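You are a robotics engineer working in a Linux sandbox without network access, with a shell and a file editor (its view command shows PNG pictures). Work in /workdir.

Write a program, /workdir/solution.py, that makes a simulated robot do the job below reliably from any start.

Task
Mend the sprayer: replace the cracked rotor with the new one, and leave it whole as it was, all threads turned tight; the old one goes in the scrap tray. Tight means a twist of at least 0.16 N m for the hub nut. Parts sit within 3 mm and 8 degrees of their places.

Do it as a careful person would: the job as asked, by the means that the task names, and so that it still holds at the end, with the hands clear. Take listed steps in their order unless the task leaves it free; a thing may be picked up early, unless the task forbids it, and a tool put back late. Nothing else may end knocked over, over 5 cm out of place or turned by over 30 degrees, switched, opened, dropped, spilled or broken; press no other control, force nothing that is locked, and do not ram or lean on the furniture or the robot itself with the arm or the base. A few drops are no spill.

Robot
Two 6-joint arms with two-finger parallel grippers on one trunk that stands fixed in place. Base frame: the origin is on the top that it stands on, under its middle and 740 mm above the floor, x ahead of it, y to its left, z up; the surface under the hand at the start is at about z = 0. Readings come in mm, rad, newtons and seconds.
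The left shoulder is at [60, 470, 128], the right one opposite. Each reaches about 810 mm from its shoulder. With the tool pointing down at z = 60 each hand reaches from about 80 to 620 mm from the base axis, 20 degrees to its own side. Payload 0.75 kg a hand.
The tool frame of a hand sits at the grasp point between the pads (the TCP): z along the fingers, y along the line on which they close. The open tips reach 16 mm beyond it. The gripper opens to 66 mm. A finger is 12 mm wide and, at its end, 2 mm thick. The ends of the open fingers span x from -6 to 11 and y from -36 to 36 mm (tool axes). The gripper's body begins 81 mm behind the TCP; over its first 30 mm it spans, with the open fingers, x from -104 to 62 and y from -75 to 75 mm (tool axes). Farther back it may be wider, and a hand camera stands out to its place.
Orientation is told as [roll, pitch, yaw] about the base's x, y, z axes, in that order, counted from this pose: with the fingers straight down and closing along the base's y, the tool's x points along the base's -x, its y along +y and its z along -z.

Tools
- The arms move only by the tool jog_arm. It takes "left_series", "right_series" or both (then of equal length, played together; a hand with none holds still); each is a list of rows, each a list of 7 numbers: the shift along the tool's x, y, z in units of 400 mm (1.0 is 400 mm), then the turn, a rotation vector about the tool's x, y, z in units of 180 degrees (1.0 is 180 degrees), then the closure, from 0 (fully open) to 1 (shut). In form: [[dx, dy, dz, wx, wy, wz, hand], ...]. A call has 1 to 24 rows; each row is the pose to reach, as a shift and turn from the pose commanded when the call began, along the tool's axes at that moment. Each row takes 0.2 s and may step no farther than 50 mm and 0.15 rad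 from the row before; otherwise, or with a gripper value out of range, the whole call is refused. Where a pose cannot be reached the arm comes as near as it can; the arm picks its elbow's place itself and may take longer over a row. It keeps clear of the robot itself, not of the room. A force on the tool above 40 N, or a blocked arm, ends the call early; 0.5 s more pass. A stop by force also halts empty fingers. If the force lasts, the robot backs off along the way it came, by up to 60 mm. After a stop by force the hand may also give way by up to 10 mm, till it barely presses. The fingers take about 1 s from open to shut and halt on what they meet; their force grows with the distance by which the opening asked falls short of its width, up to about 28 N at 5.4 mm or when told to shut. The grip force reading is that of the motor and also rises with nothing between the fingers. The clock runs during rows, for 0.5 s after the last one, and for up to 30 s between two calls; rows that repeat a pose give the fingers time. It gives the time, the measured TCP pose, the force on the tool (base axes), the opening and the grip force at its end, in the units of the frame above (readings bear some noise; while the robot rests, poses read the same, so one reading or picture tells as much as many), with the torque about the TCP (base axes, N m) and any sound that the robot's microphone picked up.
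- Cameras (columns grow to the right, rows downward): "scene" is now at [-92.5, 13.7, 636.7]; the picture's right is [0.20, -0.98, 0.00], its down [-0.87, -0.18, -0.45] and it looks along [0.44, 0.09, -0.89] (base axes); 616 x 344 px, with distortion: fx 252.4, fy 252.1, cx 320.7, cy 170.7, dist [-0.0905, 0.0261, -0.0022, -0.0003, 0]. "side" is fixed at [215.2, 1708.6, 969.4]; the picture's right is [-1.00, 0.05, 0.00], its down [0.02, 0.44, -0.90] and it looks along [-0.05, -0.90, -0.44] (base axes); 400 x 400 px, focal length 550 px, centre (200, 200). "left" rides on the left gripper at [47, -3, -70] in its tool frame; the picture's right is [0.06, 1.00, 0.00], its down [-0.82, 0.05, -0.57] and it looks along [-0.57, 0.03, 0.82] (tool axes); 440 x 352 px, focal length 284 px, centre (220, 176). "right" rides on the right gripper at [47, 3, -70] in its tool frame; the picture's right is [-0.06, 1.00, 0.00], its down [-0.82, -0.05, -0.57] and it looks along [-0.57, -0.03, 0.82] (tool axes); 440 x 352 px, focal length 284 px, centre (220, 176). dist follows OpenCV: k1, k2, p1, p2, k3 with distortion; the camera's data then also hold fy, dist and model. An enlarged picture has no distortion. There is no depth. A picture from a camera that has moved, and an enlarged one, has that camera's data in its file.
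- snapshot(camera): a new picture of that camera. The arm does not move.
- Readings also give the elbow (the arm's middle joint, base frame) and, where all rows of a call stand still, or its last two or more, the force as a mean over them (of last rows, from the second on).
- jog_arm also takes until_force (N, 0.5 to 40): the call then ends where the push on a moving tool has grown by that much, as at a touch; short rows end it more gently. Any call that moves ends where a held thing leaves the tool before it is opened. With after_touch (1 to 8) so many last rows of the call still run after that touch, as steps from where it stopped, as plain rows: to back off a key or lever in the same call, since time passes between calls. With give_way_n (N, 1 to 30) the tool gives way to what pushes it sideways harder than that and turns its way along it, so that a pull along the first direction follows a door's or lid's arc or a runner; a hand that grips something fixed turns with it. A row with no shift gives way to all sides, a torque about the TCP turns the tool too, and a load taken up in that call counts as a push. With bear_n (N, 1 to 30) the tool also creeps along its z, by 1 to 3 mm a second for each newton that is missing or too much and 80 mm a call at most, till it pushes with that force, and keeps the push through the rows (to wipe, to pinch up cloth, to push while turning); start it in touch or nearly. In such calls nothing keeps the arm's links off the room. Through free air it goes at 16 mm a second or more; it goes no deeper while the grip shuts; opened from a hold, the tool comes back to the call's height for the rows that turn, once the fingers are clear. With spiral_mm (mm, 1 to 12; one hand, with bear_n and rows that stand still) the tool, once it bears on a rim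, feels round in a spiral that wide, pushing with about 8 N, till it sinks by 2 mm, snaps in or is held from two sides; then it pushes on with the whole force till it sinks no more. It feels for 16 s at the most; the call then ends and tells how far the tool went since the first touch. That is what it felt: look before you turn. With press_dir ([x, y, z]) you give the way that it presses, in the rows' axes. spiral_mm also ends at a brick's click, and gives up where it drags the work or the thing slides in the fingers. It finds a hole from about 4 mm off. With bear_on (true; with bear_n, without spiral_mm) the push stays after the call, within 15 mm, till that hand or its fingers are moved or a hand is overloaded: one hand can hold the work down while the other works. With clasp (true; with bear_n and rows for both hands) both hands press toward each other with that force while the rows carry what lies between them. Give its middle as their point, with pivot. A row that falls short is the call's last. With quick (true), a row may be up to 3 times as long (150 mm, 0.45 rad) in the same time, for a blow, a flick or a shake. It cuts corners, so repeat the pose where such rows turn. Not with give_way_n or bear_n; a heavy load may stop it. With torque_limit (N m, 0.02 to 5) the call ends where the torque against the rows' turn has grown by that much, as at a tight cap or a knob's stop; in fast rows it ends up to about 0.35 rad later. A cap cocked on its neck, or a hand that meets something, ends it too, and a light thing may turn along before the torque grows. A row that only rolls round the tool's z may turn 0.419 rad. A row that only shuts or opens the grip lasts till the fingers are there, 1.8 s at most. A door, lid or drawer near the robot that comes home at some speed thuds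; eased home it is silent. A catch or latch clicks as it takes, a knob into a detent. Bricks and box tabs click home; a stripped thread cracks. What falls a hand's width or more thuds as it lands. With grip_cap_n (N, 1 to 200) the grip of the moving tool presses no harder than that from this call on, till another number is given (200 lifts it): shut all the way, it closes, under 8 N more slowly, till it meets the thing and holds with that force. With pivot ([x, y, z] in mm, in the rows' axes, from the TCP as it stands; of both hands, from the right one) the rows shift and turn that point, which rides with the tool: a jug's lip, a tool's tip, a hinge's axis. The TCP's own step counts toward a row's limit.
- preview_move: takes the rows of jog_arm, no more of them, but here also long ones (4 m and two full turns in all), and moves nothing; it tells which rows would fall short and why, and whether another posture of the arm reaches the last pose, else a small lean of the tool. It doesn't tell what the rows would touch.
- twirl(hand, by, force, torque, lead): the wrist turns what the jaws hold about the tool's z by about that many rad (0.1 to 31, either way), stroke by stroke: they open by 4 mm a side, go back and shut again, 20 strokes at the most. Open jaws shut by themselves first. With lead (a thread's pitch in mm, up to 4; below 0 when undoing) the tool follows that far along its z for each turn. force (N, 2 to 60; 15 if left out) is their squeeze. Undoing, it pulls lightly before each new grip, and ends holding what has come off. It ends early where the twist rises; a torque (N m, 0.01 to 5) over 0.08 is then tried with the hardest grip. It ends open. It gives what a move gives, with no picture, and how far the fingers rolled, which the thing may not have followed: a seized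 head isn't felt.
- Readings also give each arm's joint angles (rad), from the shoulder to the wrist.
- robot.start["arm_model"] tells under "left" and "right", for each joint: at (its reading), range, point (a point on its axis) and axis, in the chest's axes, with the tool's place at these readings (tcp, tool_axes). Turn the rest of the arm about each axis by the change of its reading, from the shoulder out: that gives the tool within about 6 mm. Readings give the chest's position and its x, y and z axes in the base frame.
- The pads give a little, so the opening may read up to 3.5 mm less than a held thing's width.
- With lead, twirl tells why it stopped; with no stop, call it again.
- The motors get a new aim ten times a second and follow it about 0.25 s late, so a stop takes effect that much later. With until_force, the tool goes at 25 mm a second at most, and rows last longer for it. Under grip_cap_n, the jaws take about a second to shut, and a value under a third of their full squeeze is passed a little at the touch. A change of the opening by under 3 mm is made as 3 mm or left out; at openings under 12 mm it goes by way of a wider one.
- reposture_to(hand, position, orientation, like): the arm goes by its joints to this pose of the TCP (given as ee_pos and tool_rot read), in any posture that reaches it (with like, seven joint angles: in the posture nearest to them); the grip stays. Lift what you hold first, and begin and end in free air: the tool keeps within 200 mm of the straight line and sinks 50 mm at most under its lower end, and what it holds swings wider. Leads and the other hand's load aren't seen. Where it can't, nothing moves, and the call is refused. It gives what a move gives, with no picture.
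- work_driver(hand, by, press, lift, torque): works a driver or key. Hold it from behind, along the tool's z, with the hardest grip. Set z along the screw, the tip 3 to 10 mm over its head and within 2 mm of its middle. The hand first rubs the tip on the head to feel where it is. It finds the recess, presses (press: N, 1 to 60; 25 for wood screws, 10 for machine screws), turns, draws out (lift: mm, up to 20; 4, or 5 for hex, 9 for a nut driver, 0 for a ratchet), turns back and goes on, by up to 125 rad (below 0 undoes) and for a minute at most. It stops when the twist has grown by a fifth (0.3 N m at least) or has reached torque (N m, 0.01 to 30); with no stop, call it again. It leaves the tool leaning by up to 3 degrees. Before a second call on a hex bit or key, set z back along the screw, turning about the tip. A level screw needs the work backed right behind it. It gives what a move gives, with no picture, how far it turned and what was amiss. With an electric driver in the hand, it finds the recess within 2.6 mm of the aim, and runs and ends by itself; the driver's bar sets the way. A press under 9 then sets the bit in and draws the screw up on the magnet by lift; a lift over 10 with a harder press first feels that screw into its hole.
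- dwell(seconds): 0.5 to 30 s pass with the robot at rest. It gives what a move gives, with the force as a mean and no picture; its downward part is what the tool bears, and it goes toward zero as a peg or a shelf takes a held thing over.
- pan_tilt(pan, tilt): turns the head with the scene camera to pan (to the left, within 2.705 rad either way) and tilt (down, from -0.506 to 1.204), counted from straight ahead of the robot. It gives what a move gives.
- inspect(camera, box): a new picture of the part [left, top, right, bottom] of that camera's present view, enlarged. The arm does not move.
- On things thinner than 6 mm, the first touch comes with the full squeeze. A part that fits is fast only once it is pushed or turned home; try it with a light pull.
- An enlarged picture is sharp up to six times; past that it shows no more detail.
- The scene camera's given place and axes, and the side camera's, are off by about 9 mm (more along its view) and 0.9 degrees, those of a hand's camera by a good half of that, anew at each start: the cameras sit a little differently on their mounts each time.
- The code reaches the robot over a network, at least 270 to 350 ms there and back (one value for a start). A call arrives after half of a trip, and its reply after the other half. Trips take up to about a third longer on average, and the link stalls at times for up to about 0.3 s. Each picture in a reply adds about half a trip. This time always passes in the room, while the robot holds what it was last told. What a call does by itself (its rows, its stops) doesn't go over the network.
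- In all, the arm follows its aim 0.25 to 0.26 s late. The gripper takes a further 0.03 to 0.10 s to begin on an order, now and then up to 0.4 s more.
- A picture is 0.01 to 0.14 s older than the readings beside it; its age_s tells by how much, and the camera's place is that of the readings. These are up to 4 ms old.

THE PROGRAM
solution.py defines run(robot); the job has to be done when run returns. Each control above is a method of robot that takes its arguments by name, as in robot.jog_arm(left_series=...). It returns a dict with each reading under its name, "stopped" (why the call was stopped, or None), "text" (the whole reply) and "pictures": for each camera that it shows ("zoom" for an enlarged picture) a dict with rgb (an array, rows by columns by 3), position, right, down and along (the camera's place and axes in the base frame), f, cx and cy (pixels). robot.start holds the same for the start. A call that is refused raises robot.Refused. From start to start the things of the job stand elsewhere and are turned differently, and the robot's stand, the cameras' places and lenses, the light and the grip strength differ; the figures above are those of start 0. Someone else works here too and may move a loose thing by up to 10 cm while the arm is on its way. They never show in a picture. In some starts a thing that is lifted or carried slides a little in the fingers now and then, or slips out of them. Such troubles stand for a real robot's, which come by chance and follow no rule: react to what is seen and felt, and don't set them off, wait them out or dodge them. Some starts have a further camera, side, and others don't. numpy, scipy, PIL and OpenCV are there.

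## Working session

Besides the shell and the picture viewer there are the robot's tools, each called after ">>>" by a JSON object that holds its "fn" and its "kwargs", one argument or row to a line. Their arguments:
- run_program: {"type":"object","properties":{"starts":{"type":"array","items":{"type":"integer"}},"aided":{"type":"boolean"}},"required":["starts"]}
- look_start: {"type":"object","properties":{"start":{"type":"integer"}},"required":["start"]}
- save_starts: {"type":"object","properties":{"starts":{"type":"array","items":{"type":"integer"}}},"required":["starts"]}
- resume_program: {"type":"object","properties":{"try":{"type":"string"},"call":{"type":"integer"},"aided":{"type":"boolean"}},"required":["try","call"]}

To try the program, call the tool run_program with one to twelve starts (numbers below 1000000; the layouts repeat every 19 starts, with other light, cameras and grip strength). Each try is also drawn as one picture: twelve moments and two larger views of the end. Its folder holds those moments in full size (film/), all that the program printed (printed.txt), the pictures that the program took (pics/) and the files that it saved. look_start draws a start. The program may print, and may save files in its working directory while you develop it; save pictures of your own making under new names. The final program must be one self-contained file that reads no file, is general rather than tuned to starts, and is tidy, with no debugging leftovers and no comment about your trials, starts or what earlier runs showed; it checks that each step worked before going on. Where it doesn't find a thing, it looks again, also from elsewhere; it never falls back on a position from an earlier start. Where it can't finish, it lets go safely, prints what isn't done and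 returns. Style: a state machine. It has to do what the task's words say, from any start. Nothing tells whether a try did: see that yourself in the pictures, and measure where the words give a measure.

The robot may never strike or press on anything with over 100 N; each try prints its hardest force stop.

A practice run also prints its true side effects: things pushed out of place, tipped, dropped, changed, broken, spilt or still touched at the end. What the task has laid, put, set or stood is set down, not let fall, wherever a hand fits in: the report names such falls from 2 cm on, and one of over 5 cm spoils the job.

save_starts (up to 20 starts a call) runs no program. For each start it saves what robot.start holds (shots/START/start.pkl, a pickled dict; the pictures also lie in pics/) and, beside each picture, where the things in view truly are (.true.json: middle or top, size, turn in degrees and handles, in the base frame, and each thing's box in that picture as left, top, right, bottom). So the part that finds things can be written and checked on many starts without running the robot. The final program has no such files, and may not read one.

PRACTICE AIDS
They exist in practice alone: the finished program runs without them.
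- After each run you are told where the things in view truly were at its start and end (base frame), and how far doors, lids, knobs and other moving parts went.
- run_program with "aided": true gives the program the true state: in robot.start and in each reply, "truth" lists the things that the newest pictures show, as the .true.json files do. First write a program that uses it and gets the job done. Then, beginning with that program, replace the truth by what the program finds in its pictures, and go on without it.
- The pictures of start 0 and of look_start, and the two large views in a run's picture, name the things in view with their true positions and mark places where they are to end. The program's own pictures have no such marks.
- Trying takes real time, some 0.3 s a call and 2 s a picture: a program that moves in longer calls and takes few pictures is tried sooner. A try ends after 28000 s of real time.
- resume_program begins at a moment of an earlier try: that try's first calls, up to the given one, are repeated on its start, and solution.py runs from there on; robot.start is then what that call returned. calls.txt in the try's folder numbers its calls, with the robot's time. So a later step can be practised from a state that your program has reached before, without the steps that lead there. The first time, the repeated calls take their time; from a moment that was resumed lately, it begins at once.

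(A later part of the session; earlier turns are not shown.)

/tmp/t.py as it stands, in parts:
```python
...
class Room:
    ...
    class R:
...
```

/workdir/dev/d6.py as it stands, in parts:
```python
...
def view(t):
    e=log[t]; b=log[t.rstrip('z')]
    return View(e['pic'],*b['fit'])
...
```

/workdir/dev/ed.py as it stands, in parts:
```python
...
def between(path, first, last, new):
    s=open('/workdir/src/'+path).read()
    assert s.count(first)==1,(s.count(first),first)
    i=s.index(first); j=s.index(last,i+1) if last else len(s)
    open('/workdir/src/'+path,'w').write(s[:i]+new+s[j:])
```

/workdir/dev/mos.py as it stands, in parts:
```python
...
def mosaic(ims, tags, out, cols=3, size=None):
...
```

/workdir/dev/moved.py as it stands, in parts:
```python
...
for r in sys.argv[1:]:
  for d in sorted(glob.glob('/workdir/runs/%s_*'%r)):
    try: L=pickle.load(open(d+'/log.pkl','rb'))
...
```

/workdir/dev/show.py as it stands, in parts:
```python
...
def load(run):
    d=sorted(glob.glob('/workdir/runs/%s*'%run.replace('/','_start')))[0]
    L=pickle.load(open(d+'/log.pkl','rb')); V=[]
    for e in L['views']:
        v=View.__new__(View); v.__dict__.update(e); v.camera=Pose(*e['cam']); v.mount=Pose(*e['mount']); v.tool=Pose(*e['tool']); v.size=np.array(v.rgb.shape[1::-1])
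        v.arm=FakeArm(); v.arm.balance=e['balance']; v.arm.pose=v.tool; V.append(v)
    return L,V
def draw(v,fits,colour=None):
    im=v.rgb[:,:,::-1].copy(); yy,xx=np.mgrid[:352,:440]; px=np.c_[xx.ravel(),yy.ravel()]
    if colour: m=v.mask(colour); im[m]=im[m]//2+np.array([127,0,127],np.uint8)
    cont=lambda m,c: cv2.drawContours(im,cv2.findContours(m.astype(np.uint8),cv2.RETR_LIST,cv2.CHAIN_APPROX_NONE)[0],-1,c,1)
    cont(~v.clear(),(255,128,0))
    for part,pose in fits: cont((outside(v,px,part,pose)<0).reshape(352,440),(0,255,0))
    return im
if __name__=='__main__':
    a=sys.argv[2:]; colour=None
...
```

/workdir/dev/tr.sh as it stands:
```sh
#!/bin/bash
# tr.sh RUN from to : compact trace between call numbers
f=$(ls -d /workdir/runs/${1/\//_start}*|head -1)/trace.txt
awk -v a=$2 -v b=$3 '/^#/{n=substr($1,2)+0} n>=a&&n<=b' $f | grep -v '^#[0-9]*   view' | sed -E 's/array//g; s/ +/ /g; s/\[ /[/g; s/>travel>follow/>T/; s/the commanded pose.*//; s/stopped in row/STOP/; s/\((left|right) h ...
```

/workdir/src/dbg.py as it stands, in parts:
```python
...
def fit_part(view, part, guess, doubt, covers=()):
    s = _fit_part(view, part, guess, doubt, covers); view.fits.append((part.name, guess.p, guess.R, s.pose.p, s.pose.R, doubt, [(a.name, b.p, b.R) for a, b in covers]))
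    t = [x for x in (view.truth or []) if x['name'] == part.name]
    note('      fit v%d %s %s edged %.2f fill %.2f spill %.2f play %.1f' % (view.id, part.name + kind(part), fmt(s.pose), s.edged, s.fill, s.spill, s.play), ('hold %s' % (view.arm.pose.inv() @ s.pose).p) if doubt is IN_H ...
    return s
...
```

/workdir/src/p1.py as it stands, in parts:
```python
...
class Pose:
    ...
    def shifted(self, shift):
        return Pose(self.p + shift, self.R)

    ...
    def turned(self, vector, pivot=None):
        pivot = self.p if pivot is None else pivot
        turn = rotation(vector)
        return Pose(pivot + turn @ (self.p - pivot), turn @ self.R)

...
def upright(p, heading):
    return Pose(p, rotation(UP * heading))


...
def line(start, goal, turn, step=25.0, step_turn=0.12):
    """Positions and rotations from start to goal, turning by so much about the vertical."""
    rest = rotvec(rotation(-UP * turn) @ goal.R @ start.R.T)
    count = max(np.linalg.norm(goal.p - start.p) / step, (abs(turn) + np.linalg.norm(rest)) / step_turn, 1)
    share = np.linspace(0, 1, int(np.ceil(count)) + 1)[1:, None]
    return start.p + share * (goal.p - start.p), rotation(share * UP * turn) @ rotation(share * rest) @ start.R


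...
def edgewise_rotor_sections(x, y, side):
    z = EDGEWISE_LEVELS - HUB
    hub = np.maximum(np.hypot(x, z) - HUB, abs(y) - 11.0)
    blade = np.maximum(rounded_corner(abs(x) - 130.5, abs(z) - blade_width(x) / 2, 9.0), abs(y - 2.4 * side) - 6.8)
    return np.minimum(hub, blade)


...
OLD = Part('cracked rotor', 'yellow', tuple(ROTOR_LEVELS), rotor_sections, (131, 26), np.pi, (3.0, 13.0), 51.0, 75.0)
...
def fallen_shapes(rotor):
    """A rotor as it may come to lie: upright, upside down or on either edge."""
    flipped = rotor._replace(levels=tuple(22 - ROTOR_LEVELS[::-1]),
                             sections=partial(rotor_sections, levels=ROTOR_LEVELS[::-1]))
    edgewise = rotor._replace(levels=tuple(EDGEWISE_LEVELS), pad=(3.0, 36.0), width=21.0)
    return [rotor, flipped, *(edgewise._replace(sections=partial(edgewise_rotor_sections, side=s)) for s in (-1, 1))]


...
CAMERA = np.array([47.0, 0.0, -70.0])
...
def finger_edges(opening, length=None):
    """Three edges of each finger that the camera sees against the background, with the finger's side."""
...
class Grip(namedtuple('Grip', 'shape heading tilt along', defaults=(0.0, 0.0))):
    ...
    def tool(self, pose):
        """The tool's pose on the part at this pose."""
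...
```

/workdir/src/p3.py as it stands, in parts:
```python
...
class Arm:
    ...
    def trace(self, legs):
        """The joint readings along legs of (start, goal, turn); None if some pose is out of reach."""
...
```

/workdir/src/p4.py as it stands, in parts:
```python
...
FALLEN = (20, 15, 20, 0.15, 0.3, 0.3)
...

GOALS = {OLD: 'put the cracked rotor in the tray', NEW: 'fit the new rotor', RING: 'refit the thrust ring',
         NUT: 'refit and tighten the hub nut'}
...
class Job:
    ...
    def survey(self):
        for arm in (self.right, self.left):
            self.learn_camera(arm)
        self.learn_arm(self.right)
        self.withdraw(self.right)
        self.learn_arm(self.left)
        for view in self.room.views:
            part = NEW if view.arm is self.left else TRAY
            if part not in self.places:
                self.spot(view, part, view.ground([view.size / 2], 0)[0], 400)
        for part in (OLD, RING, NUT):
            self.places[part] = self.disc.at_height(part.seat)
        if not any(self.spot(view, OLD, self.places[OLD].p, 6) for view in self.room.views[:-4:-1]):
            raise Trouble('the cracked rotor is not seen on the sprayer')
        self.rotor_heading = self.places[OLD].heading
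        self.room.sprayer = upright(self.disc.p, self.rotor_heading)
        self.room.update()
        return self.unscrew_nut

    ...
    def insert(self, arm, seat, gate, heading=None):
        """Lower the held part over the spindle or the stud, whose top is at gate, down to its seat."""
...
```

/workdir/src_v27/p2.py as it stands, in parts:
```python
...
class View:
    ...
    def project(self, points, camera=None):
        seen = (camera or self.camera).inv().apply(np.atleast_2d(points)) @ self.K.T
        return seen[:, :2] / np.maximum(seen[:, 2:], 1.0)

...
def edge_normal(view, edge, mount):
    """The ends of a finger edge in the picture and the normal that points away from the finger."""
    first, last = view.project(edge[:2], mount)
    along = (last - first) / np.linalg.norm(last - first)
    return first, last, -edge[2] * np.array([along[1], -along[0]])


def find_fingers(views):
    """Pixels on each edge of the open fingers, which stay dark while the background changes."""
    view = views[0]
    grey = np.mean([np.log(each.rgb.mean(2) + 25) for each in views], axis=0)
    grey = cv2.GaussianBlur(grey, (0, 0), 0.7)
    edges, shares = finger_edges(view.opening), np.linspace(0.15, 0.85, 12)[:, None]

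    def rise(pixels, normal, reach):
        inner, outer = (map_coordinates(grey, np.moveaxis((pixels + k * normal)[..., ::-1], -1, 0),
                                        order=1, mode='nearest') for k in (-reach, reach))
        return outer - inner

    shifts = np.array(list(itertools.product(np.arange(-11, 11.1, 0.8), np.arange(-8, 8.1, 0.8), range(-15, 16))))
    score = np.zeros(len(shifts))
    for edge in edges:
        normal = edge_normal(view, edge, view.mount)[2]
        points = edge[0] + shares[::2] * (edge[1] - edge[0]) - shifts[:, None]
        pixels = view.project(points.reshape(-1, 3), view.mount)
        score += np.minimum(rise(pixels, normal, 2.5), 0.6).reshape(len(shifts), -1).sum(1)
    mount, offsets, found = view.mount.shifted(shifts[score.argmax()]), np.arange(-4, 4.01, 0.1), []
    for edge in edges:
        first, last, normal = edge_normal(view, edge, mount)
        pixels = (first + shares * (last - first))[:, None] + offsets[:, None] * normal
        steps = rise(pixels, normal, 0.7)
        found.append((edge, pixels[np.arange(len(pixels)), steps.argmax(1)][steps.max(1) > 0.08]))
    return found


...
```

View /workdir/v/a.png

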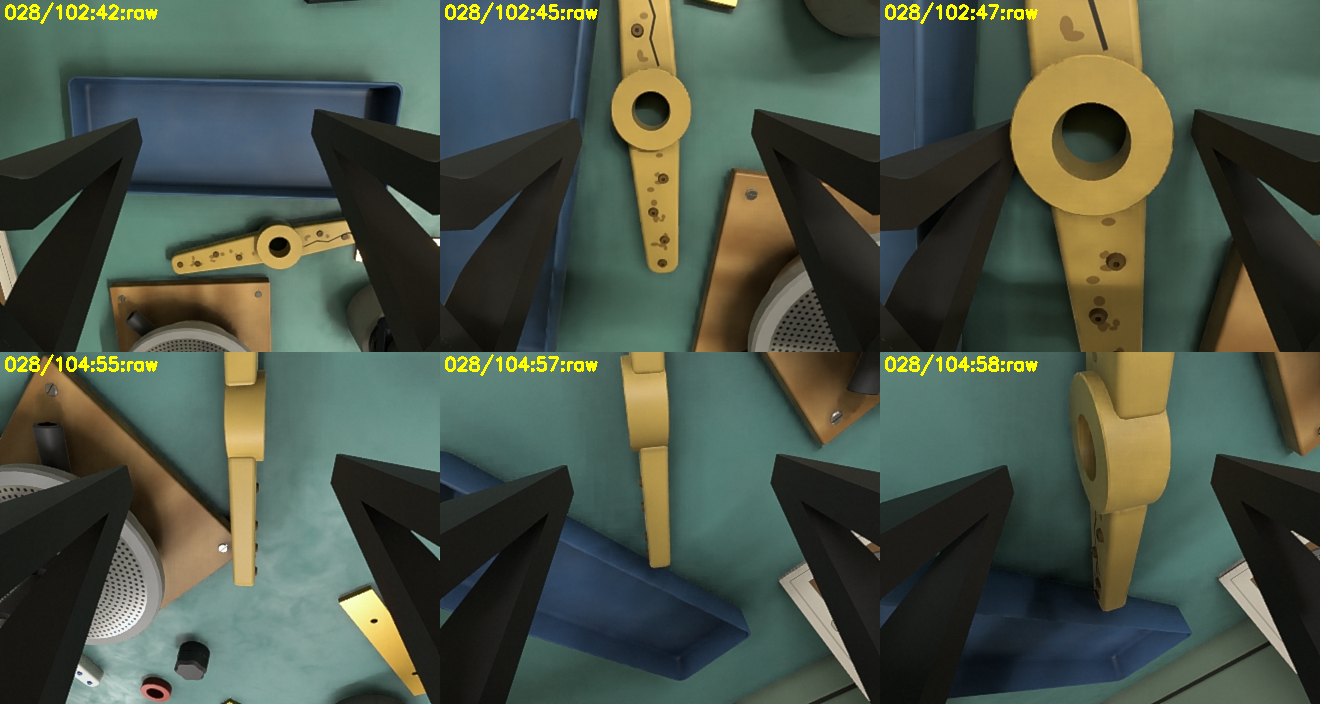

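```bash
cd /workdir; dev/tr.sh 028/102 216 275 210 | grep -v "/edge\|/flip\|release>grip\|approach>T" | sed 's/TRUE.*//; s/scrap_old_rotor>//; s/cracked rotor/old/; s/ mz.*q7 [-0-9.]*//' | awk '!/fit v/ || /edged 0.[7-9]/' | cut -c1-130 | head -60
```

```text
#216 404s r settle>toward n1 | [103.3 -119.7 47.9] h-168 t(1.7 -30.3) f[-0.8 -1.9 1.3]
#224 422s r grasp>approach n8 | [99.6 -118.1 115.1] h-168 t(2.7 -31.3) f[0.7 0.3 -2.8]
#225 424s r find>T n2 | [143.8 -118.6 122.2] h-168 t(1.8 -30.6) f[-2. -3.6 0. ]
#226 429s r find>T n22 | [144.9 -120.5 182.5] h67 t(0.7 -9.5) f[-1. -3.7 -2.2]
#227 431s r find>T n8 | [142.4 -119.9 205.4] h22 t(0.5 -0.9) f[-0.3 -4.2 -1. ]
#228 433s r find>T n2 | [101.1 -117.3 202.6] h21 t(0.0 -0.4) f[0. 4.6 1.5]
 fit v50 old [117.1 -109.1 1. ] h11 t(2.1 0.4) edged 0.95 fill 1.00 spill 0.00 play 0.6 
 grip old [117.1 -109.1 1. ] h11 t(2.1 0.4) h11 tilt -0.0 along 50 crowding 15
 fit v51 old [116. -109. 1.3] h11 t(2.3 0.5) edged 0.99 fill 1.00 spill 0.00 play 0.7 
#234 447s r approach>toward n14 until | [172. -100.4 46.4] h11 t(2.1 0.4) f[-0.5 0.7 2.5]
#235 448s r settle>toward n1 | [171.3 -101.4 45. ] h11 t(2.0 0.5) f[0.6 0.6 2.4]
#236 449s r settle>toward n1 | [170.6 -102. 43.7] h11 t(2.1 0.6) f[0.8 2.4 1.3]
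#237 450s r settle>toward n1 | [168.8 -101.3 43.6] h11 t(2.1 0.6) f[0.1 0.5 0.7]
 fit v52 old [115.6 -108.6 -0.3] h11 t(0.4 -0.0) edged 0.97 fill 0.99 spill 0.00 play 0.3 
#239 455s r approach>toward n4 until | [168.2 -99.8 27.6] h11 t(1.0 0.2) f[0.3 -1.8 1.2] STOP 4 the force on the tool changed by a
#240 456s r settle>toward n1 until | [168.1 -99.7 27.6] h11 t(1.0 -0.0) f[-1.6 -6.1 13.8]
 fit v53 old [115.7 -108.9 -0.5] h11 t(-0.7 0.1) edged 0.97 fill 0.99 spill 0.01 play 0.2 
#242 462s r grasp>approach n10 | [163.3 -100.5 113. ] h12 t(-0.3 0.7) f[-0.4 -0.3 -2.8]
 grip old [115.8 -108.9 -0. ] h11 t(-0.7 0.1) h11 tilt 0.3 along 0 crowding 38
 fit v54 old [113.4 -110.9 -1. ] h11 t(1.2 0.2) edged 0.94 fill 1.00 spill 0.00 play 0.4 
#246 471s r approach>toward n14 until | [123.5 -105. 50.2] h11 t(1.7 17.1) f[0.2 1.2 2.3]
#247 472s r settle>toward n1 until | [122. -110.3 44.8] h11 t(1.2 17.3) f[0.3 0.7 1.6]
#248 473s r settle>toward n1 | [120. -110.7 44.4] h11 t(1.2 17.4) f[0.4 1.4 0.9]
 fit v55 old [112.3 -109.8 -1.2] h11 t(0.3 -0.7) edged 0.96 fill 0.99 spill 0.00 play 0.2 
#250 478s r approach>toward n4 until | [116.9 -108.1 27.6] h12 t(0.9 16.8) f[0.5 1.2 0.8] STOP 4 the force on the tool changed by 
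#251 479s r settle>toward n1 | [117. -108. 27.5] h11 t(0.9 16.7) f[0.4 -3. 13.8]
 fit v56 old [112.4 -109.3 -1.1] h11 t(0.4 -0.2) edged 0.97 fill 0.99 spill 0.00 play 0.1 
#253 484s r grasp>approach n10 | [114.3 -109.6 115.4] h11 t(-0.4 17.4) f[0.5 -0.7 -2.6]
#254 487s r recover n6 until | [110.3 -109.5 171.9] h12 t(-0.4 17.5) f[-0.1 0.3 -3.1] 
#255 491s r find>T n13 | [188.5 -224.1 242.9] h90 t(-0.3 21.7) f[1.3 3.5 1.1] 
 fit v57 scrap tray [189.1 -229.4 -7.8] h175 t(0.1 -0.5) edged 0.75 fill 0.98 spill 0.11 play 0.6 
 grip old [112.2 -109.3 0. ] h11 t(0.4 -0.2) h11 tilt -0.1 along 75 crowding 21
 fit v58 old [107.8 -111.4 5. ] h11 t(0.7 -1.4) edged 0.90 fill 1.00 spill 0.12 play 1.1 
#260 503s r approach>toward n13 until | [193.8 -93.1 50. ] h11 t(1.8 -7.2) f[-0.8 -0.2 1.6]
#261 504s r settle>toward n1 | [193.7 -95.2 46.3] h11 t(1.6 -6.6) f[0.4 1.5 1.5]
#262 505s r settle>toward n1 | [193.4 -96.4 45.3] h11 t(1.4 -6.5) f[1.5 1.4 1.5]
 fit v59 old [116.8 -108.5 0. ] h11 t(-0.1 -0.6) edged 0.99 fill 0.99 spill 0.00 play 0.4 
#264 509s r approach>toward n4 until | [191.8 -96.5 28.3] h11 t(0.3 -6.2) f[-0.1 -2.1 0. ] STOP 4 the force on the tool changed by
#265 511s r settle>toward n1 until | [191.8 -96.1 28.3] h11 t(0.2 -6.3) f[-0.1 -2.6 4. ] STOP 1 the force on the tool changed by a
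 fit v60 old [115.1 -108.8 -0.7] h11 t(0.0 -0.9) edged 0.96 fill 0.99 spill 0.00 play 0.4 
#267 514s r settle>toward n1 | [191.9 -95.4 28.2] h11 t(0.4 -6.3) f[-2.4 -3.1 7.1]
#268 515s r settle>toward n1 | [191.7 -95.4 28.2] h11 t(0.3 -6.7) f[-4.3 -12.1 25.5]
#269 518s r grasp>approach n10 | [186.9 -95.8 108.2] h11 t(-1.0 -5.7) f[-0.3 -0.3 -2.2]
 grip old [115.3 -108.8 0. ] h11 t(0.0 -0.9) h11 tilt -0.0 along 100 crowding 47
#275 529s r approach>toward n15 until | [218.5 -90.6 47.6] h11 t(-0.9 -2.1) f[1. 1. 1.6]
```

```bash
cd /workdir; cat > dev/fing.py <<'EOF'
import sys
sys.path.insert(0,'/workdir/dev')
from show import *
ims=[];ids=[]
for a in sys.argv[1:]:
    run,i=a.split(':'); L,V=load(run); v=V[int(i)]
    im=cv2.resize(np.clip(v.rgb[:,:,::-1].astype(float)**0.7*5.5,0,255).astype(np.uint8),None,fx=1.5,fy=1.5,interpolation=cv2.INTER_CUBIC)
    for e in finger_edges(v.opening):
        p=(v.project(e[:2],v.mount)+0.5)*1.5-0.5
        cv2.line(im,tuple(np.round(p[0]*16).astype(int)),tuple(np.round(p[1]*16).astype(int)),(0,0,255),1,cv2.LINE_AA,4)
    print(a,v.side,v.K[0,0],v.mount.p,v.opening)
    ims.append(im[100:420]); ids.append(a)
mosaic(ims,ids,'/workdir/v/a.png',cols=2,size=(660,320))
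EOF
python3 dev/fing.py 028/102:0 028/102:2 028/102:47 028/104:0; for d in runs/02[45]_*; do echo $(basename $d) $(tail -2 $d/trace.txt | sed -E 's/^(l|r)[a-z]* \[[^]]*\] (\[[^]]*\]).*/\1\2/' | tr -s ' ' | tr '\n' ' '); done
```

```text
028/102:0 right 283.5 [ 46.46   4.23 -72.76] 66.1
028/102:2 right 283.5 [ 46.46   4.23 -72.76] 66.1
028/102:47 right 283.5 [ 46.46   4.23 -72.76] 66.1
028/104:0 right 283.5 [ 42.88  -1.02 -68.51] 65.9
024_start100 l[ 6.7 -3.5 -6.7] r[ 3.2 -0.6 -2.6]
024_start76 l[ 3.2 -4.6 -6. ] r[-4.2 1. -1.5]
024_start78 l[ 7.2 -1.3 -6.5] r[-2.8 -1.2 1.6]
024_start81 l[-6.8 5.6 9.8] r[ 10.6 5.9 -12.9]
024_start88 l[-7.6 -1.1 6.3] r[ 2.5 2.6 -1.5]
024_start90 l[ 2.2 1. -1.3] r[ 3. 3. -5.8]
024_start91 l[-2.2 -2.5 6.5] r[-1.9 1.7 -9.1]
024_start92 l[ 4.8 -1.5 3.3] r[-0.7 2.1 -1.2]
024_start94 l[-3. 0.8 5.1] r[ 2. -1.4 3.3]
024_start95 l[ 6.7 5. -8.5] r[ 3.6 -0.7 3.9]
024_start97 l[-4.6 3.6 -2.8] r[ 6.5 -3.7 -2.2]
024_start99 l[ 8.3 -2.9 -6.2] r[-3.7 -5.3 -5.1]
025_start101 l[-1.2 3.6 -6.2] r[ 3. 6.6 -7.4]
025_start102 l[2.6 0.1 0.9] r[ 4. 0.3 -11.7]
025_start103 l[ 2. -0.4 -1.7] r[-4.9 -3.1 5.9]
025_start104 l[-9.2 -2.8 12.7] r[-5.2 -3.4 1.7]
025_start105 l[-5.5 4.1 2.4] r[ 6. -3.7 -5.6]
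025_start106 l[-3.4 2.1 -5.2] r[11.3 8.6 -6.8]
025_start107 l[ 6.1 -3.5 -7.9] r[-0.6 2.7 -6.8]
025_start108 l[ 6.6 3.8 -6.3] r[ 8.2 -0.7 -0.9]
025_start109 l[ 2.4 0.5 -7.5] r[ 3.7 -1.7 -7.2]
025_start110 l[ 1.1 -4.1 -5.1] r[-0.9 -4.3 10.8]
025_start111 l[ 0.5 2.8 -2.5] r[-0.2 7.2 -0.1]
025_start112 l[ 2.8 1.9 -5.5] r[-5.6 3.4 -5.3]
```

View /workdir/v/a.png

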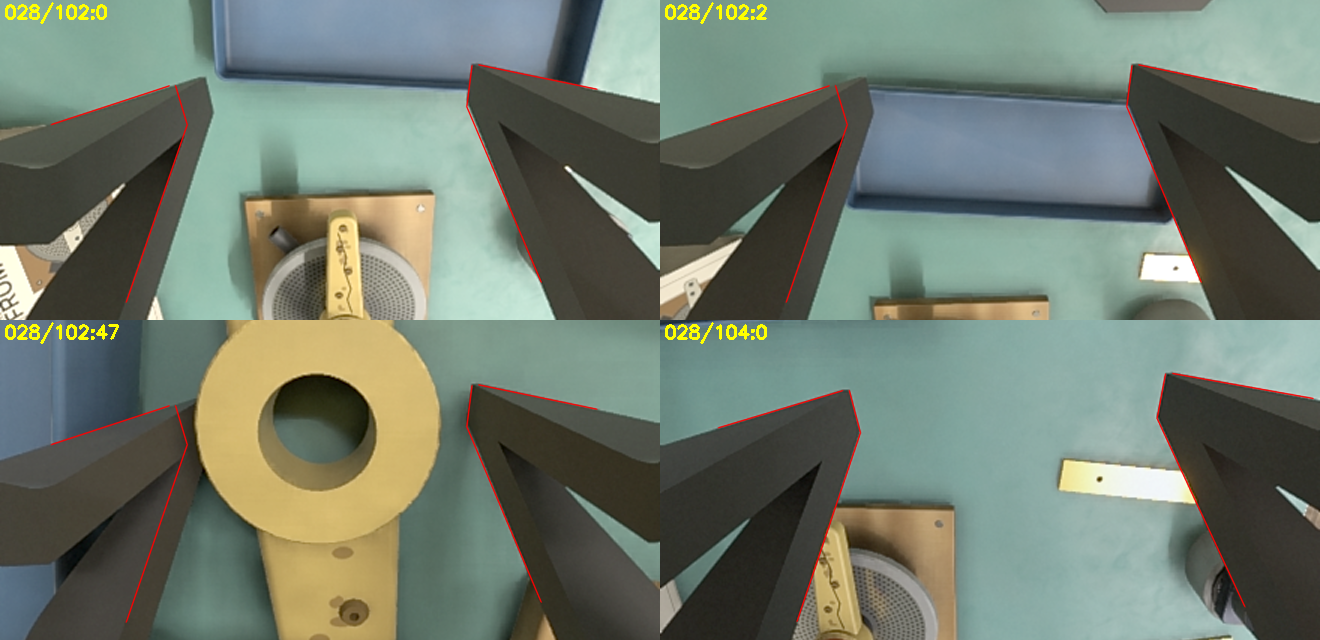

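```bash
cd /workdir; grep -n "def find_fingers" -A28 src/p2.py >/dev/null; cat > /tmp/e4.py <<'EOF'
import sys; sys.path.insert(0,'/workdir/dev')
from ed import *
between('p2.py','''    shifts = np.array(list(itertools.product(np.arange(-11''','''    for edge in edges:
        first, last, normal''','''    def fit(shifts):
        score = np.zeros(len(shifts))
        for edge in edges:
            points = edge[0] + shares[::2] * (edge[1] - edge[0]) - shifts[:, None]
            pixels = view.project(points.reshape(-1, 3), view.mount)
            score += np.minimum(rise(pixels, edge_normal(view, edge, view.mount)[2], 2.5), 0.6).reshape(-1, 6).sum(1)
        return score

    across, along = np.arange(-18, 18.1, 0.75), np.arange(-36, 36.1, 1.2)
    shifts = np.array(list(itertools.product(across, across, along))) @ view.mount.R.T
    mount, offsets, found = view.mount.shifted(shifts[fit(shifts).argmax()]), np.arange(-4, 4.01, 0.1), []
''')
EOF
python3 /tmp/e4.py; cat > dev/fingq.py <<'EOF'
import sys,re,time
sys.path.insert(0,'/workdir/dev')
from show import *
from multiprocessing import Pool
def job(d):
    run=d.split('/')[-1].replace('_start','/')
    try: L,V=load(run)
    except Exception: return ''
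    out=run
    for side,line_ in zip(('left','right'),open(d+'/trace.txt').read().strip().split('\n')[-2:]):
        g=[np.array(x.split(),float) for x in re.findall(r'\[([^\],]*)\]',line_)[:3]]
        vs=[v for v in V if v.side==side and 'learn_camera' in v.where][:4]
        if len(vs)<4 or len(g)<3: continue
        given=vs[0].mount.shifted(-g[1]).turned(-np.radians(g[2]),CAMERA)
        for v in vs: v.mount=given
        fingers=find_fingers(vs)
        def misfit(x,raw=False):
            m=given.turned(x[3:]*0.008,CAMERA).shifted(x[:3]*5); r=[]
            for e,px in fingers:
                f,_,n=edge_normal(vs[0],e,m); r.append((px-f)@n)
            return r if raw else np.r_[x,np.arcsinh(np.concatenate(r))/1.2]
        x=least_squares(misfit,np.zeros(6)).x
        r=misfit(x,True)
        s=x[:3]*5
        out+=' %s cam%s d%.1f rot%.1f n%s%s'%(side[0],np.round(s@given.R).astype(int),np.linalg.norm(s-g[1]),np.degrees(np.linalg.norm(x[3:]*0.008)),min((abs(k)<1).sum() for k in r),'/%d'%sum((abs(k)<1).sum() for k in r))
    return re.sub(' +',' ',out)
if __name__=='__main__':
    ds=[d for a in sys.argv[1:] for d in sorted(glob.glob('/workdir/runs/%s_*'%a))]
    with Pool(2) as p:
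        for o in p.imap(job,ds): print(o)
EOF
export OMP_NUM_THREADS=1; time python3 dev/fingq.py 020 022 023 024 025
```

```text
020/24 l cam[-3 4 -3] d0.4 rot0.5 n12/72 r cam[ 0 -2 -4] d0.0 rot0.2 n12/72
020/26 l cam[ 2 0 10] d0.5 rot0.6 n12/72 r cam[ 4 -1 -6] d0.2 rot0.1 n12/72
020/27 l cam[ 4 -1 -2] d0.4 rot0.4 n12/72 r cam[ 0 -8 12] d0.1 rot0.5 n12/72
020/28 l cam[-4 -3 -2] d1.8 rot0.5 n12/72 r cam[5 7 2] d0.0 rot0.2 n12/72
020/33 l cam[0 0 2] d0.2 rot0.3 n12/72 r cam[-1 -1 1] d0.2 rot0.5 n12/72
020/36 l cam[ -1 -2 -17] d0.5 rot0.3 n12/72 r cam[-3 -2 3] d0.2 rot0.4 n12/72
020/44 l cam[-6 1 6] d0.4 rot0.3 n12/72 r cam[-5 -3 6] d0.1 rot0.1 n12/72
020/47 l cam[ 0 4 -3] d0.8 rot0.4 n12/72 r cam[-2 -5 7] d0.1 rot0.6 n12/72
020/49 l cam[-1 0 9] d0.1 rot0.6 n12/72 r cam[ 2 6 -2] d0.3 rot0.3 n12/72
020/51 l cam[ -2 0 -15] d0.4 rot0.4 n12/72 r cam[ 3 -3 13] d0.1 rot0.1 n10/70
020/53 l cam[-3 -4 -8] d0.2 rot0.5 n12/72 r cam[ 4 1 -16] d0.3 rot0.8 n12/72
020/56 l cam[-4 -1 3] d0.1 rot0.5 n12/72 r cam[ 7 -3 3] d0.1 rot0.3 n12/72
022/28 l cam[-5 -4 -2] d0.3 rot0.6 n12/72 r cam[6 8 3] d0.1 rot0.2 n12/72
022/39 l cam[0 4 0] d0.3 rot0.2 n12/72 r cam[ 4 1 -7] d0.2 rot0.5 n12/72
022/46 l cam[ 4 5 -2] d0.4 rot0.4 n12/72 r cam[-2 1 5] d0.2 rot0.4 n12/72
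022/47 l cam[ 0 3 -4] d0.6 rot0.3 n12/72 r cam[-2 -4 8] d0.3 rot0.6 n12/72
022/55 l cam[ 3 -3 -5] d0.2 rot0.4 n12/72 r cam[-1 -3 -4] d0.2 rot0.4 n12/72
022/58 l cam[-1 -3 -5] d0.4 rot0.6 n12/72 r cam[ 4 -3 10] d0.1 rot0.4 n12/72
022/60 l cam[3 0 0] d0.1 rot0.3 n12/72 r cam[0 1 2] d0.1 rot0.3 n12/72
022/63 l cam[-2 4 0] d0.2 rot0.4 n12/72 r cam[ 1 -4 2] d0.2 rot0.4 n12/72
022/65 l cam[ 1 -3 1] d0.4 rot0.2 n12/72 r cam[-2 2 -3] d0.1 rot0.2 n12/72
022/66 l cam[-7 -6 7] d0.1 rot0.1 n11/71 r cam[1 4 7] d0.2 rot0.4 n12/72
022/68 l cam[-1 1 -2] d0.1 rot0.2 n12/72 r cam[ 3 -3 -7] d0.3 rot0.4 n12/72
022/74 l cam[-4 1 0] d0.2 rot0.1 n12/72 r cam[ 1 -1 -4] d0.3 rot0.4 n12/72
023/55 l cam[ 3 -3 -5] d0.3 rot0.4 n12/72 r cam[-1 -3 -4] d0.2 rot0.4 n12/72
023/65 l cam[ 1 -3 1] d0.4 rot0.2 n12/72 r cam[-2 2 -3] d0.1 rot0.2 n12/72
023/76 l cam[-5 1 -7] d0.5 rot0.3 n12/72 r cam[1 4 1] d0.2 rot0.4 n12/72
023/78 l cam[ -1 -2 -10] d0.3 rot0.4 n12/72 r cam[-1 1 3] d0.2 rot0.3 n12/72
023/80 l cam[-2 -5 4] d0.5 rot0.4 n12/72 r cam[1 0 6] d0.4 rot0.4 n12/72
023/81 l cam[ 5 0 12] d0.3 rot0.5 n9/69 r cam[ 5 -2 -17] d0.0 rot0.3 n12/72
023/82 l cam[-5 0 1] d0.3 rot0.4 n12/72 r cam[ 3 3 -3] d0.2 rot0.1 n12/72
023/83 l cam[5 1 3] d0.3 rot0.7 n12/72 r cam[ 3 -6 4] d0.2 rot0.3 n12/72
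023/86 l cam[ 2 -2 0] d0.1 rot0.5 n12/72 r cam[-7 0 8] d0.2 rot0.4 n11/71
023/88 l cam[-2 2 9] d0.5 rot0.3 n12/72 r cam[ 3 -1 -3] d0.1 rot0.4 n12/72
023/89 l cam[-3 2 -4] d0.3 rot0.5 n12/72 r cam[-6 3 -1] d0.1 rot0.5 n12/72
023/90 l cam[ 1 -1 -2] d0.3 rot0.2 n12/72 r cam[ 3 1 -7] d0.0 rot0.2 n12/72
024/100 l cam[-3 -2 -9] d0.2 rot0.4 n12/72 r cam[-1 -1 -4] d0.1 rot0.3 n12/72
024/76 l cam[-5 1 -7] d0.5 rot0.3 n12/72 r cam[1 4 1] d0.2 rot0.4 n12/72
024/78 l cam[-1 -3 -9] d0.4 rot0.3 n12/72 r cam[-1 1 3] d0.2 rot0.3 n12/72
024/81 l cam[ 5 0 12] d0.3 rot0.5 n10/70 r cam[ 5 -2 -17] d0.1 rot0.3 n12/72
024/88 l cam[-2 2 9] d0.4 rot0.3 n12/72 r cam[ 3 -1 -3] d0.1 rot0.4 n12/72
024/90 l cam[ 1 -1 -2] d0.2 rot0.2 n12/72 r cam[ 3 1 -7] d0.0 rot0.2 n12/72
024/91 l cam[-3 -2 7] d0.3 rot0.4 n12/72 r cam[ 2 6 -6] d0.3 rot0.4 n12/72
024/92 l cam[-1 -6 0] d0.2 rot0.2 n12/72 r cam[ 2 1 -1] d0.1 rot0.6 n12/72
024/94 l cam[ 0 -1 6] d0.4 rot0.1 n12/72 r cam[-1 -4 2] d0.2 rot0.5 n12/72
024/95 l cam[ 5 -1 -11] d0.4 rot0.2 n12/72 r cam[-1 -5 1] d0.1 rot0.4 n12/72
024/97 l cam[3 6 1] d0.3 rot0.5 n12/72 r cam[-4 -4 -5] d0.3 rot0.6 n12/72
024/99 l cam[ -2 -3 -10] d0.1 rot0.4 n12/72 r cam[-5 6 -2] d0.4 rot0.3 n12/72
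025/101 l cam[ 3 5 -4] d0.2 rot0.4 n12/72 r cam[ 6 1 -8] d0.1 rot0.2 n12/72
025/102 l cam[ 0 -3 -1] d0.1 rot0.2 n12/72 r cam[ -3 7 -23] d11.8 rot0.4 n12/72
025/103 l cam[ 0 -1 -3] d0.1 rot0.9 n12/72 r cam[-3 1 8] d0.2 rot0.2 n12/72
025/104 l cam[-4 0 16] d0.2 rot0.5 n11/71 r cam[-3 3 5] d0.1 rot0.5 n12/72
025/105 l cam[4 3 5] d0.3 rot0.3 n12/72 r cam[-4 -1 -8] d0.1 rot0.5 n12/72
025/106 l cam[ 2 6 -2] d0.5 rot0.3 n12/72 r cam[ 9 -6 -13] d1.0 rot0.0 n12/72
025/107 l cam[ -3 -1 -10] d0.3 rot0.2 n12/72 r cam[ 3 4 -5] d0.1 rot0.3 n10/70
025/108 l cam[ 4 -1 -9] d0.1 rot0.6 n12/72 r cam[-1 -6 -5] d0.1 rot0.1 n12/72
025/109 l cam[ 1 2 -7] d0.3 rot0.3 n12/72 r cam[-2 1 -8] d0.1 rot0.4 n12/72
025/110 l cam[-4 2 -5] d0.5 rot0.5 n12/72 r cam[-4 -5 10] d0.2 rot0.3 n12/72
025/111 l cam[ 3 1 -2] d0.0 rot0.4 n12/72 r cam[7 0 0] d0.1 rot0.3 n12/72
025/112 l cam[ 2 0 -6] d0.5 rot0.4 n12/72 r cam[ 4 7 -1] d0.2 rot0.3 n10/70
real	1m8.989s
user	2m7.438s
sys	0m5.820s
```

```bash
cd /workdir; cat > dev/edge2.py <<'EOF'
import sys,glob,time
sys.path.insert(0,'/workdir/dev')
from show import *
from multiprocessing import Pool
def job(a):
    run,ids,g=a
    L,V=load(run); out=[]
    for i in ids:
        v=V[i]; t=[x for x in (v.truth or []) if x['name']==OLD.name]
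        s=''
        for doubt in (FALLEN,(12,12,6,0.03,0.08,0.3)):
            res=max([fit_part(v,shape,upright(g[:3],np.radians(g[3])),doubt) for shape in fallen_shapes(OLD)[2:]],key=lambda s:s.edged-s.spill)
            s+=' | e%.2f f%.2f s%.2f p%.1f %s l%.0f'%(res.edged,res.fill,res.spill,res.play,res.pose.p.round(0),np.degrees(res.pose.lean))
        res=max([fit_part(v,shape,upright(g[:3],np.radians(g[3])),FALLEN) for shape in fallen_shapes(OLD)[:2]],key=lambda s:s.edged-s.spill)
        out.append('%s v%d z%d t%s'%(run,i,v.tool.p[2],t and t[0].get('tilt'))+s+' | flat e%.2f s%.2f'%(res.edged,res.spill))
    return out
if __name__=='__main__':
    jobs=[('028/104',range(53,63),(390,-133,0,138)),('028/108',range(58,66),(245,32,60,58)),('028/110',range(54,62),(119,-64,0,123))]
    with Pool(2) as p:
        for o in p.imap(job,jobs): print('\n'.join(o))
EOF
export OMP_NUM_THREADS=1; python3 dev/edge2.py
```

```text
028/104 v53 z247 t90 | e0.90 f0.97 s0.01 p1.5 [ 385. -139.    7.] l9 | e0.85 f0.97 s0.01 p1.6 [ 389. -133.    7.] l7 | flat e0.26 s0.15
028/104 v54 z238 t90 | e0.86 f0.98 s0.26 p1.6 [ 386. -122.  -11.] l7 | e0.64 f0.98 s0.10 p1.5 [ 385. -127.   -6.] l3 | flat e0.39 s0.10
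028/104 v55 z142 t90 | e0.67 f0.94 s0.05 p1.1 [ 391. -138.   -2.] l8 | e0.60 f1.00 s0.09 p0.7 [ 388. -135.    0.] l2 | flat e0.45 s0.11
028/104 v56 z240 t90 | e0.89 f0.97 s0.01 p1.4 [ 386. -139.    7.] l8 | e0.83 f0.97 s0.01 p1.4 [ 391. -134.    8.] l6 | flat e0.26 s0.16
028/104 v57 z138 t90 | e0.72 f0.96 s0.03 p1.2 [ 392. -141.  -20.] l13 | e0.71 f1.00 s0.10 p0.9 [ 388. -135.    1.] l1 | flat e0.32 s0.11
028/104 v58 z65 t90 | e0.64 f0.96 s0.04 p0.4 [ 386. -134.    7.] l3 | e0.60 f0.98 s0.11 p0.4 [ 390. -135.    1.] l1 | flat e0.53 s0.29
028/104 v59 z243 t90 | e0.84 f0.97 s0.01 p1.5 [ 390. -134.    6.] l6 | e0.85 f0.97 s0.01 p1.5 [ 390. -134.    7.] l6 | flat e0.30 s0.13
028/104 v60 z142 t90 | e0.65 f0.97 s0.01 p0.9 [ 391. -140.  -16.] l10 | e0.65 f1.00 s0.09 p0.7 [ 389. -135.   -0.] l1 | flat e0.41 s0.09
028/104 v61 z239 t90 | e0.90 f0.97 s0.01 p1.4 [ 385. -139.    3.] l9 | e0.83 f0.97 s0.01 p1.4 [ 392. -135.    8.] l6 | flat e0.28 s0.16
028/104 v62 z145 t90 | e0.78 f0.97 s0.08 p1.1 [ 400. -146.   12.] l5 | e0.75 f0.95 s0.02 p0.9 [ 389. -137.    5.] l3 | flat e0.35 s0.12
028/108 v58 z148 t90 | e0.38 f0.98 s0.28 p1.5 [243.  29.  67.] l3 | e0.54 f0.85 s0.17 p0.5 [224.  15.  91.] l8 | flat e0.27 s0.30
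028/108 v59 z190 t90 | e0.59 f0.97 s0.20 p1.0 [251.  40.  37.] l14 | e0.78 f0.98 s0.35 p0.8 [239.  31.  62.] l1 | flat e0.34 s0.20
028/108 v60 z191 t90 | e0.72 f0.99 s0.10 p0.9 [246.  38.  48.] l7 | e0.61 f0.99 s0.13 p0.8 [240.  30.  63.] l0 | flat e0.37 s0.24
028/108 v61 z170 t90 | e0.61 f0.97 s0.20 p1.0 [247.  32.  58.] l8 | e0.55 f0.96 s0.15 p1.0 [244.  25.  70.] l4 | flat e0.46 s0.34
028/108 v62 z186 t90 | e0.66 f1.00 s0.09 p0.9 [241.  30.  62.] l0 | e0.72 f1.00 s0.10 p1.0 [242.  33.  59.] l2 | flat e0.32 s0.17
028/108 v63 z205 t90 | e0.68 f0.94 s0.14 p1.0 [243.  25.  62.] l9 | e0.65 f0.90 s0.26 p0.9 [238.  26.  70.] l5 | flat e0.36 s0.20
028/108 v64 z179 t90 | e0.66 f0.97 s0.16 p1.2 [234.  25.  72.] l9 | e0.70 f0.97 s0.16 p1.0 [236.  28.  72.] l8 | flat e0.31 s0.20
028/108 v65 z134 t90 | e0.54 f0.79 s0.11 p0.4 [232.  49.  85.] l12 | e0.66 f0.94 s0.14 p0.8 [237.  32.  71.] l5 | flat e0.28 s0.32
028/110 v54 z141 t90 | e0.67 f0.59 s0.06 p1.3 [122. -63.  -5.] l10 | e0.64 f0.58 s0.07 p1.1 [118. -58.   6.] l8 | flat e0.42 s0.10
028/110 v55 z68 t90 | e0.63 f0.74 s0.09 p0.9 [125. -64.  -9.] l19 | e0.51 f0.72 s0.10 p1.1 [121. -61.   8.] l4 | flat e0.40 s0.19
028/110 v56 z146 t90 | e0.73 f0.59 s0.02 p0.9 [125. -60.  -6.] l10 | e0.67 f0.55 s0.08 p0.9 [116. -56.   6.] l7 | flat e0.44 s0.10
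028/110 v57 z321 t90 | e0.82 f0.65 s0.00 p2.6 [124. -59.   4.] l6 | e0.91 f0.66 s0.00 p2.4 [124. -60.   4.] l4 | flat e0.49 s0.01
028/110 v58 z155 t90 | e0.79 f0.09 s0.00 p6.5 [128. -72.  14.] l7 | e0.74 f0.08 s0.00 p2.7 [120. -60.  12.] l7 | flat e0.63 s0.02
028/110 v59 z153 t90 | e0.85 f0.95 s0.00 p100.0 [121. -62.  -2.] l1 | e0.85 f0.94 s0.00 p100.0 [121. -62.  -0.] l0 | flat e0.88 s0.00
028/110 v60 z184 t90 | e0.67 f0.51 s0.16 p4.4 [122. -54.   9.] l9 | e0.79 f0.51 s0.08 p2.1 [120. -58.   4.] l3 | flat e0.71 s0.03
028/110 v61 z201 t90 | e0.00 f0.00 s0.00 p100.0 [119. -64.   0.] l0 | e0.00 f0.00 s0.00 p100.0 [119. -64.   0.] l0 | flat e0.00 s0.00
```

```bash
cd /workdir; cat > /tmp/ov.py <<'EOF'
import sys
sys.path.insert(0,'/workdir/dev')
from show import *
L,V=load('028/104'); ims=[]
for i in (55,57,58):
    v=V[i]
    shape,res=max([(shape,fit_part(v,shape,upright((390,-133,0),np.radians(138)),(12,12,6,0.03,0.08,0.3))) for shape in fallen_shapes(OLD)[2:]],key=lambda s:s[1].edged-s[1].spill)
    ims.append(cv2.resize(draw(v,[(shape,res.pose)])[:270,150:310],None,fx=2.5,fy=2.5,interpolation=cv2.INTER_NEAREST))
cv2.imwrite('/workdir/v/a.png',np.hstack(ims))
EOF
python3 /tmp/ov.py
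```

```text
(no output)
```

View /workdir/v/a.png

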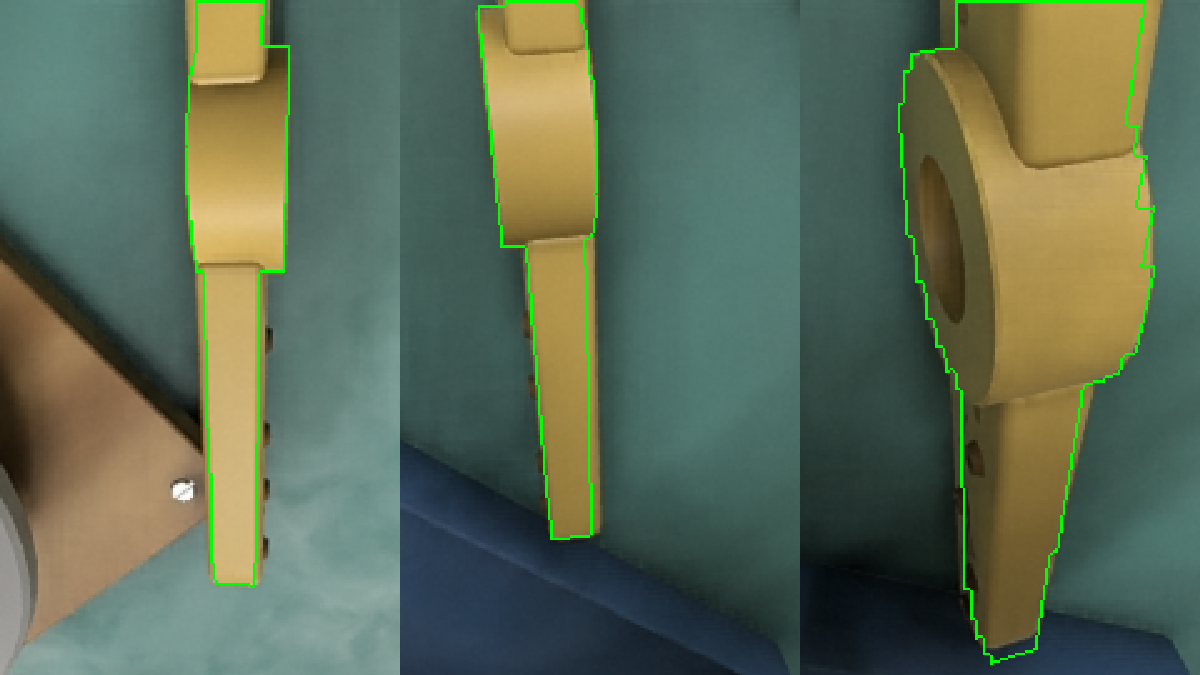

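```bash
cd /workdir; sed -i 's/abs(y - 2.4 \* side) - 6.8)/abs(y - 2.5 * side) - 8.3)/' src/p1.py; export OMP_NUM_THREADS=1; python3 dev/edge2.py
```

```text
028/104 v53 z247 t90 | e0.99 f1.00 s0.01 p1.5 [ 387. -135.   -0.] l1 | e0.99 f1.00 s0.01 p1.5 [ 387. -135.   -0.] l1 | flat e0.26 s0.15
028/104 v54 z238 t90 | e0.77 f0.97 s0.02 p1.5 [ 381. -126.  -14.] l4 | e0.77 f0.95 s0.02 p1.6 [ 383. -131.   -4.] l0 | flat e0.39 s0.10
028/104 v55 z142 t90 | e0.85 f0.99 s0.02 p0.7 [ 388. -134.    0.] l1 | e0.85 f0.99 s0.02 p0.7 [ 388. -134.    0.] l1 | flat e0.45 s0.11
028/104 v56 z240 t90 | e0.99 f1.00 s0.01 p1.4 [ 388. -135.    1.] l1 | e0.99 f1.00 s0.01 p1.4 [ 388. -135.    1.] l0 | flat e0.26 s0.16
028/104 v57 z138 t90 | e1.00 f1.00 s0.00 p0.9 [ 388. -135.    1.] l1 | e1.00 f1.00 s0.00 p0.9 [ 388. -135.    1.] l1 | flat e0.32 s0.11
028/104 v58 z65 t90 | e0.86 f0.98 s0.01 p0.4 [ 389. -134.    1.] l2 | e0.85 f0.98 s0.01 p0.5 [ 389. -135.    1.] l2 | flat e0.53 s0.29
028/104 v59 z243 t90 | e0.98 f0.99 s0.01 p1.5 [ 387. -136.    1.] l1 | e0.98 f0.99 s0.01 p1.4 [ 387. -136.    1.] l0 | flat e0.30 s0.13
028/104 v60 z142 t90 | e0.98 f1.00 s0.00 p0.7 [ 388. -134.    2.] l2 | e0.97 f1.00 s0.00 p0.7 [ 388. -135.    2.] l2 | flat e0.41 s0.09
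028/104 v61 z239 t90 | e1.00 f1.00 s0.01 p1.3 [ 388. -135.    1.] l1 | e1.00 f1.00 s0.01 p1.4 [ 388. -136.    1.] l0 | flat e0.28 s0.16
028/104 v62 z145 t90 | e0.93 f0.99 s0.01 p1.2 [ 389. -134.    0.] l3 | e0.90 f0.99 s0.00 p0.9 [ 388. -134.    0.] l2 | flat e0.35 s0.12
028/108 v58 z148 t90 | e0.52 f0.90 s0.24 p1.0 [251.  40.  56.] l14 | e0.78 f1.00 s0.14 p0.7 [241.  30.  62.] l0 | flat e0.27 s0.30
028/108 v59 z190 t90 | e0.75 f0.98 s0.11 p0.9 [242.  30.  61.] l1 | e0.75 f0.98 s0.11 p0.9 [242.  30.  62.] l1 | flat e0.34 s0.20
028/108 v60 z191 t90 | e0.92 f0.99 s0.01 p0.9 [240.  30.  63.] l0 | e0.93 f0.99 s0.02 p0.9 [240.  30.  63.] l0 | flat e0.37 s0.24
028/108 v61 z170 t90 | e0.85 f0.98 s0.17 p1.1 [244.  34.  57.] l2 | e0.90 f0.98 s0.17 p1.0 [242.  30.  63.] l0 | flat e0.46 s0.34
028/108 v62 z186 t90 | e0.80 f1.00 s0.00 p1.1 [241.  31.  61.] l1 | e0.81 f1.00 s0.00 p1.1 [241.  30.  62.] l0 | flat e0.32 s0.17
028/108 v63 z205 t90 | e0.86 f0.98 s0.15 p1.0 [241.  27.  66.] l1 | e0.88 f0.98 s0.15 p0.8 [242.  30.  62.] l1 | flat e0.36 s0.20
028/108 v64 z179 t90 | e0.87 f0.99 s0.10 p1.3 [242.  32.  71.] l5 | e0.80 f0.99 s0.09 p1.0 [241.  32.  63.] l1 | flat e0.31 s0.20
028/108 v65 z134 t90 | e0.85 f0.99 s0.09 p0.6 [243.  35.  68.] l3 | e0.86 f0.99 s0.11 p0.7 [242.  33.  66.] l3 | flat e0.28 s0.32
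028/110 v54 z141 t90 | e0.98 f0.67 s0.00 p0.6 [119. -58.   2.] l4 | e0.99 f0.67 s0.00 p0.6 [120. -58.   2.] l4 | flat e0.42 s0.10
028/110 v55 z68 t90 | e0.63 f0.79 s0.10 p1.0 [124. -66. -10.] l5 | e0.89 f0.79 s0.00 p0.5 [120. -57.   3.] l4 | flat e0.40 s0.19
028/110 v56 z146 t90 | e0.97 f0.62 s0.01 p0.9 [120. -60.  -0.] l4 | e1.00 f0.63 s0.00 p0.7 [119. -59.   2.] l3 | flat e0.44 s0.10
028/110 v57 z321 t90 | e0.94 f0.65 s0.00 p2.0 [119. -56.  -1.] l4 | e0.94 f0.65 s0.00 p2.1 [120. -57.   0.] l3 | flat e0.49 s0.01
028/110 v58 z155 t90 | e0.83 f0.09 s0.00 p6.3 [121. -68.   6.] l4 | e0.83 f0.09 s0.00 p6.7 [120. -63.   3.] l3 | flat e0.63 s0.02
028/110 v59 z153 t90 | e0.85 f0.94 s0.00 p100.0 [120. -63.  -1.] l1 | e0.85 f0.95 s0.00 p100.0 [120. -63.  -0.] l0 | flat e0.88 s0.00
028/110 v60 z184 t90 | e0.92 f0.50 s0.06 p1.4 [121. -56.  -1.] l5 | e0.90 f0.50 s0.04 p1.8 [117. -57.   1.] l2 | flat e0.71 s0.03
028/110 v61 z201 t90 | e0.00 f0.00 s0.00 p100.0 [119. -64.   0.] l0 | e0.00 f0.00 s0.00 p100.0 [119. -64.   0.] l0 | flat e0.00 s0.00
```

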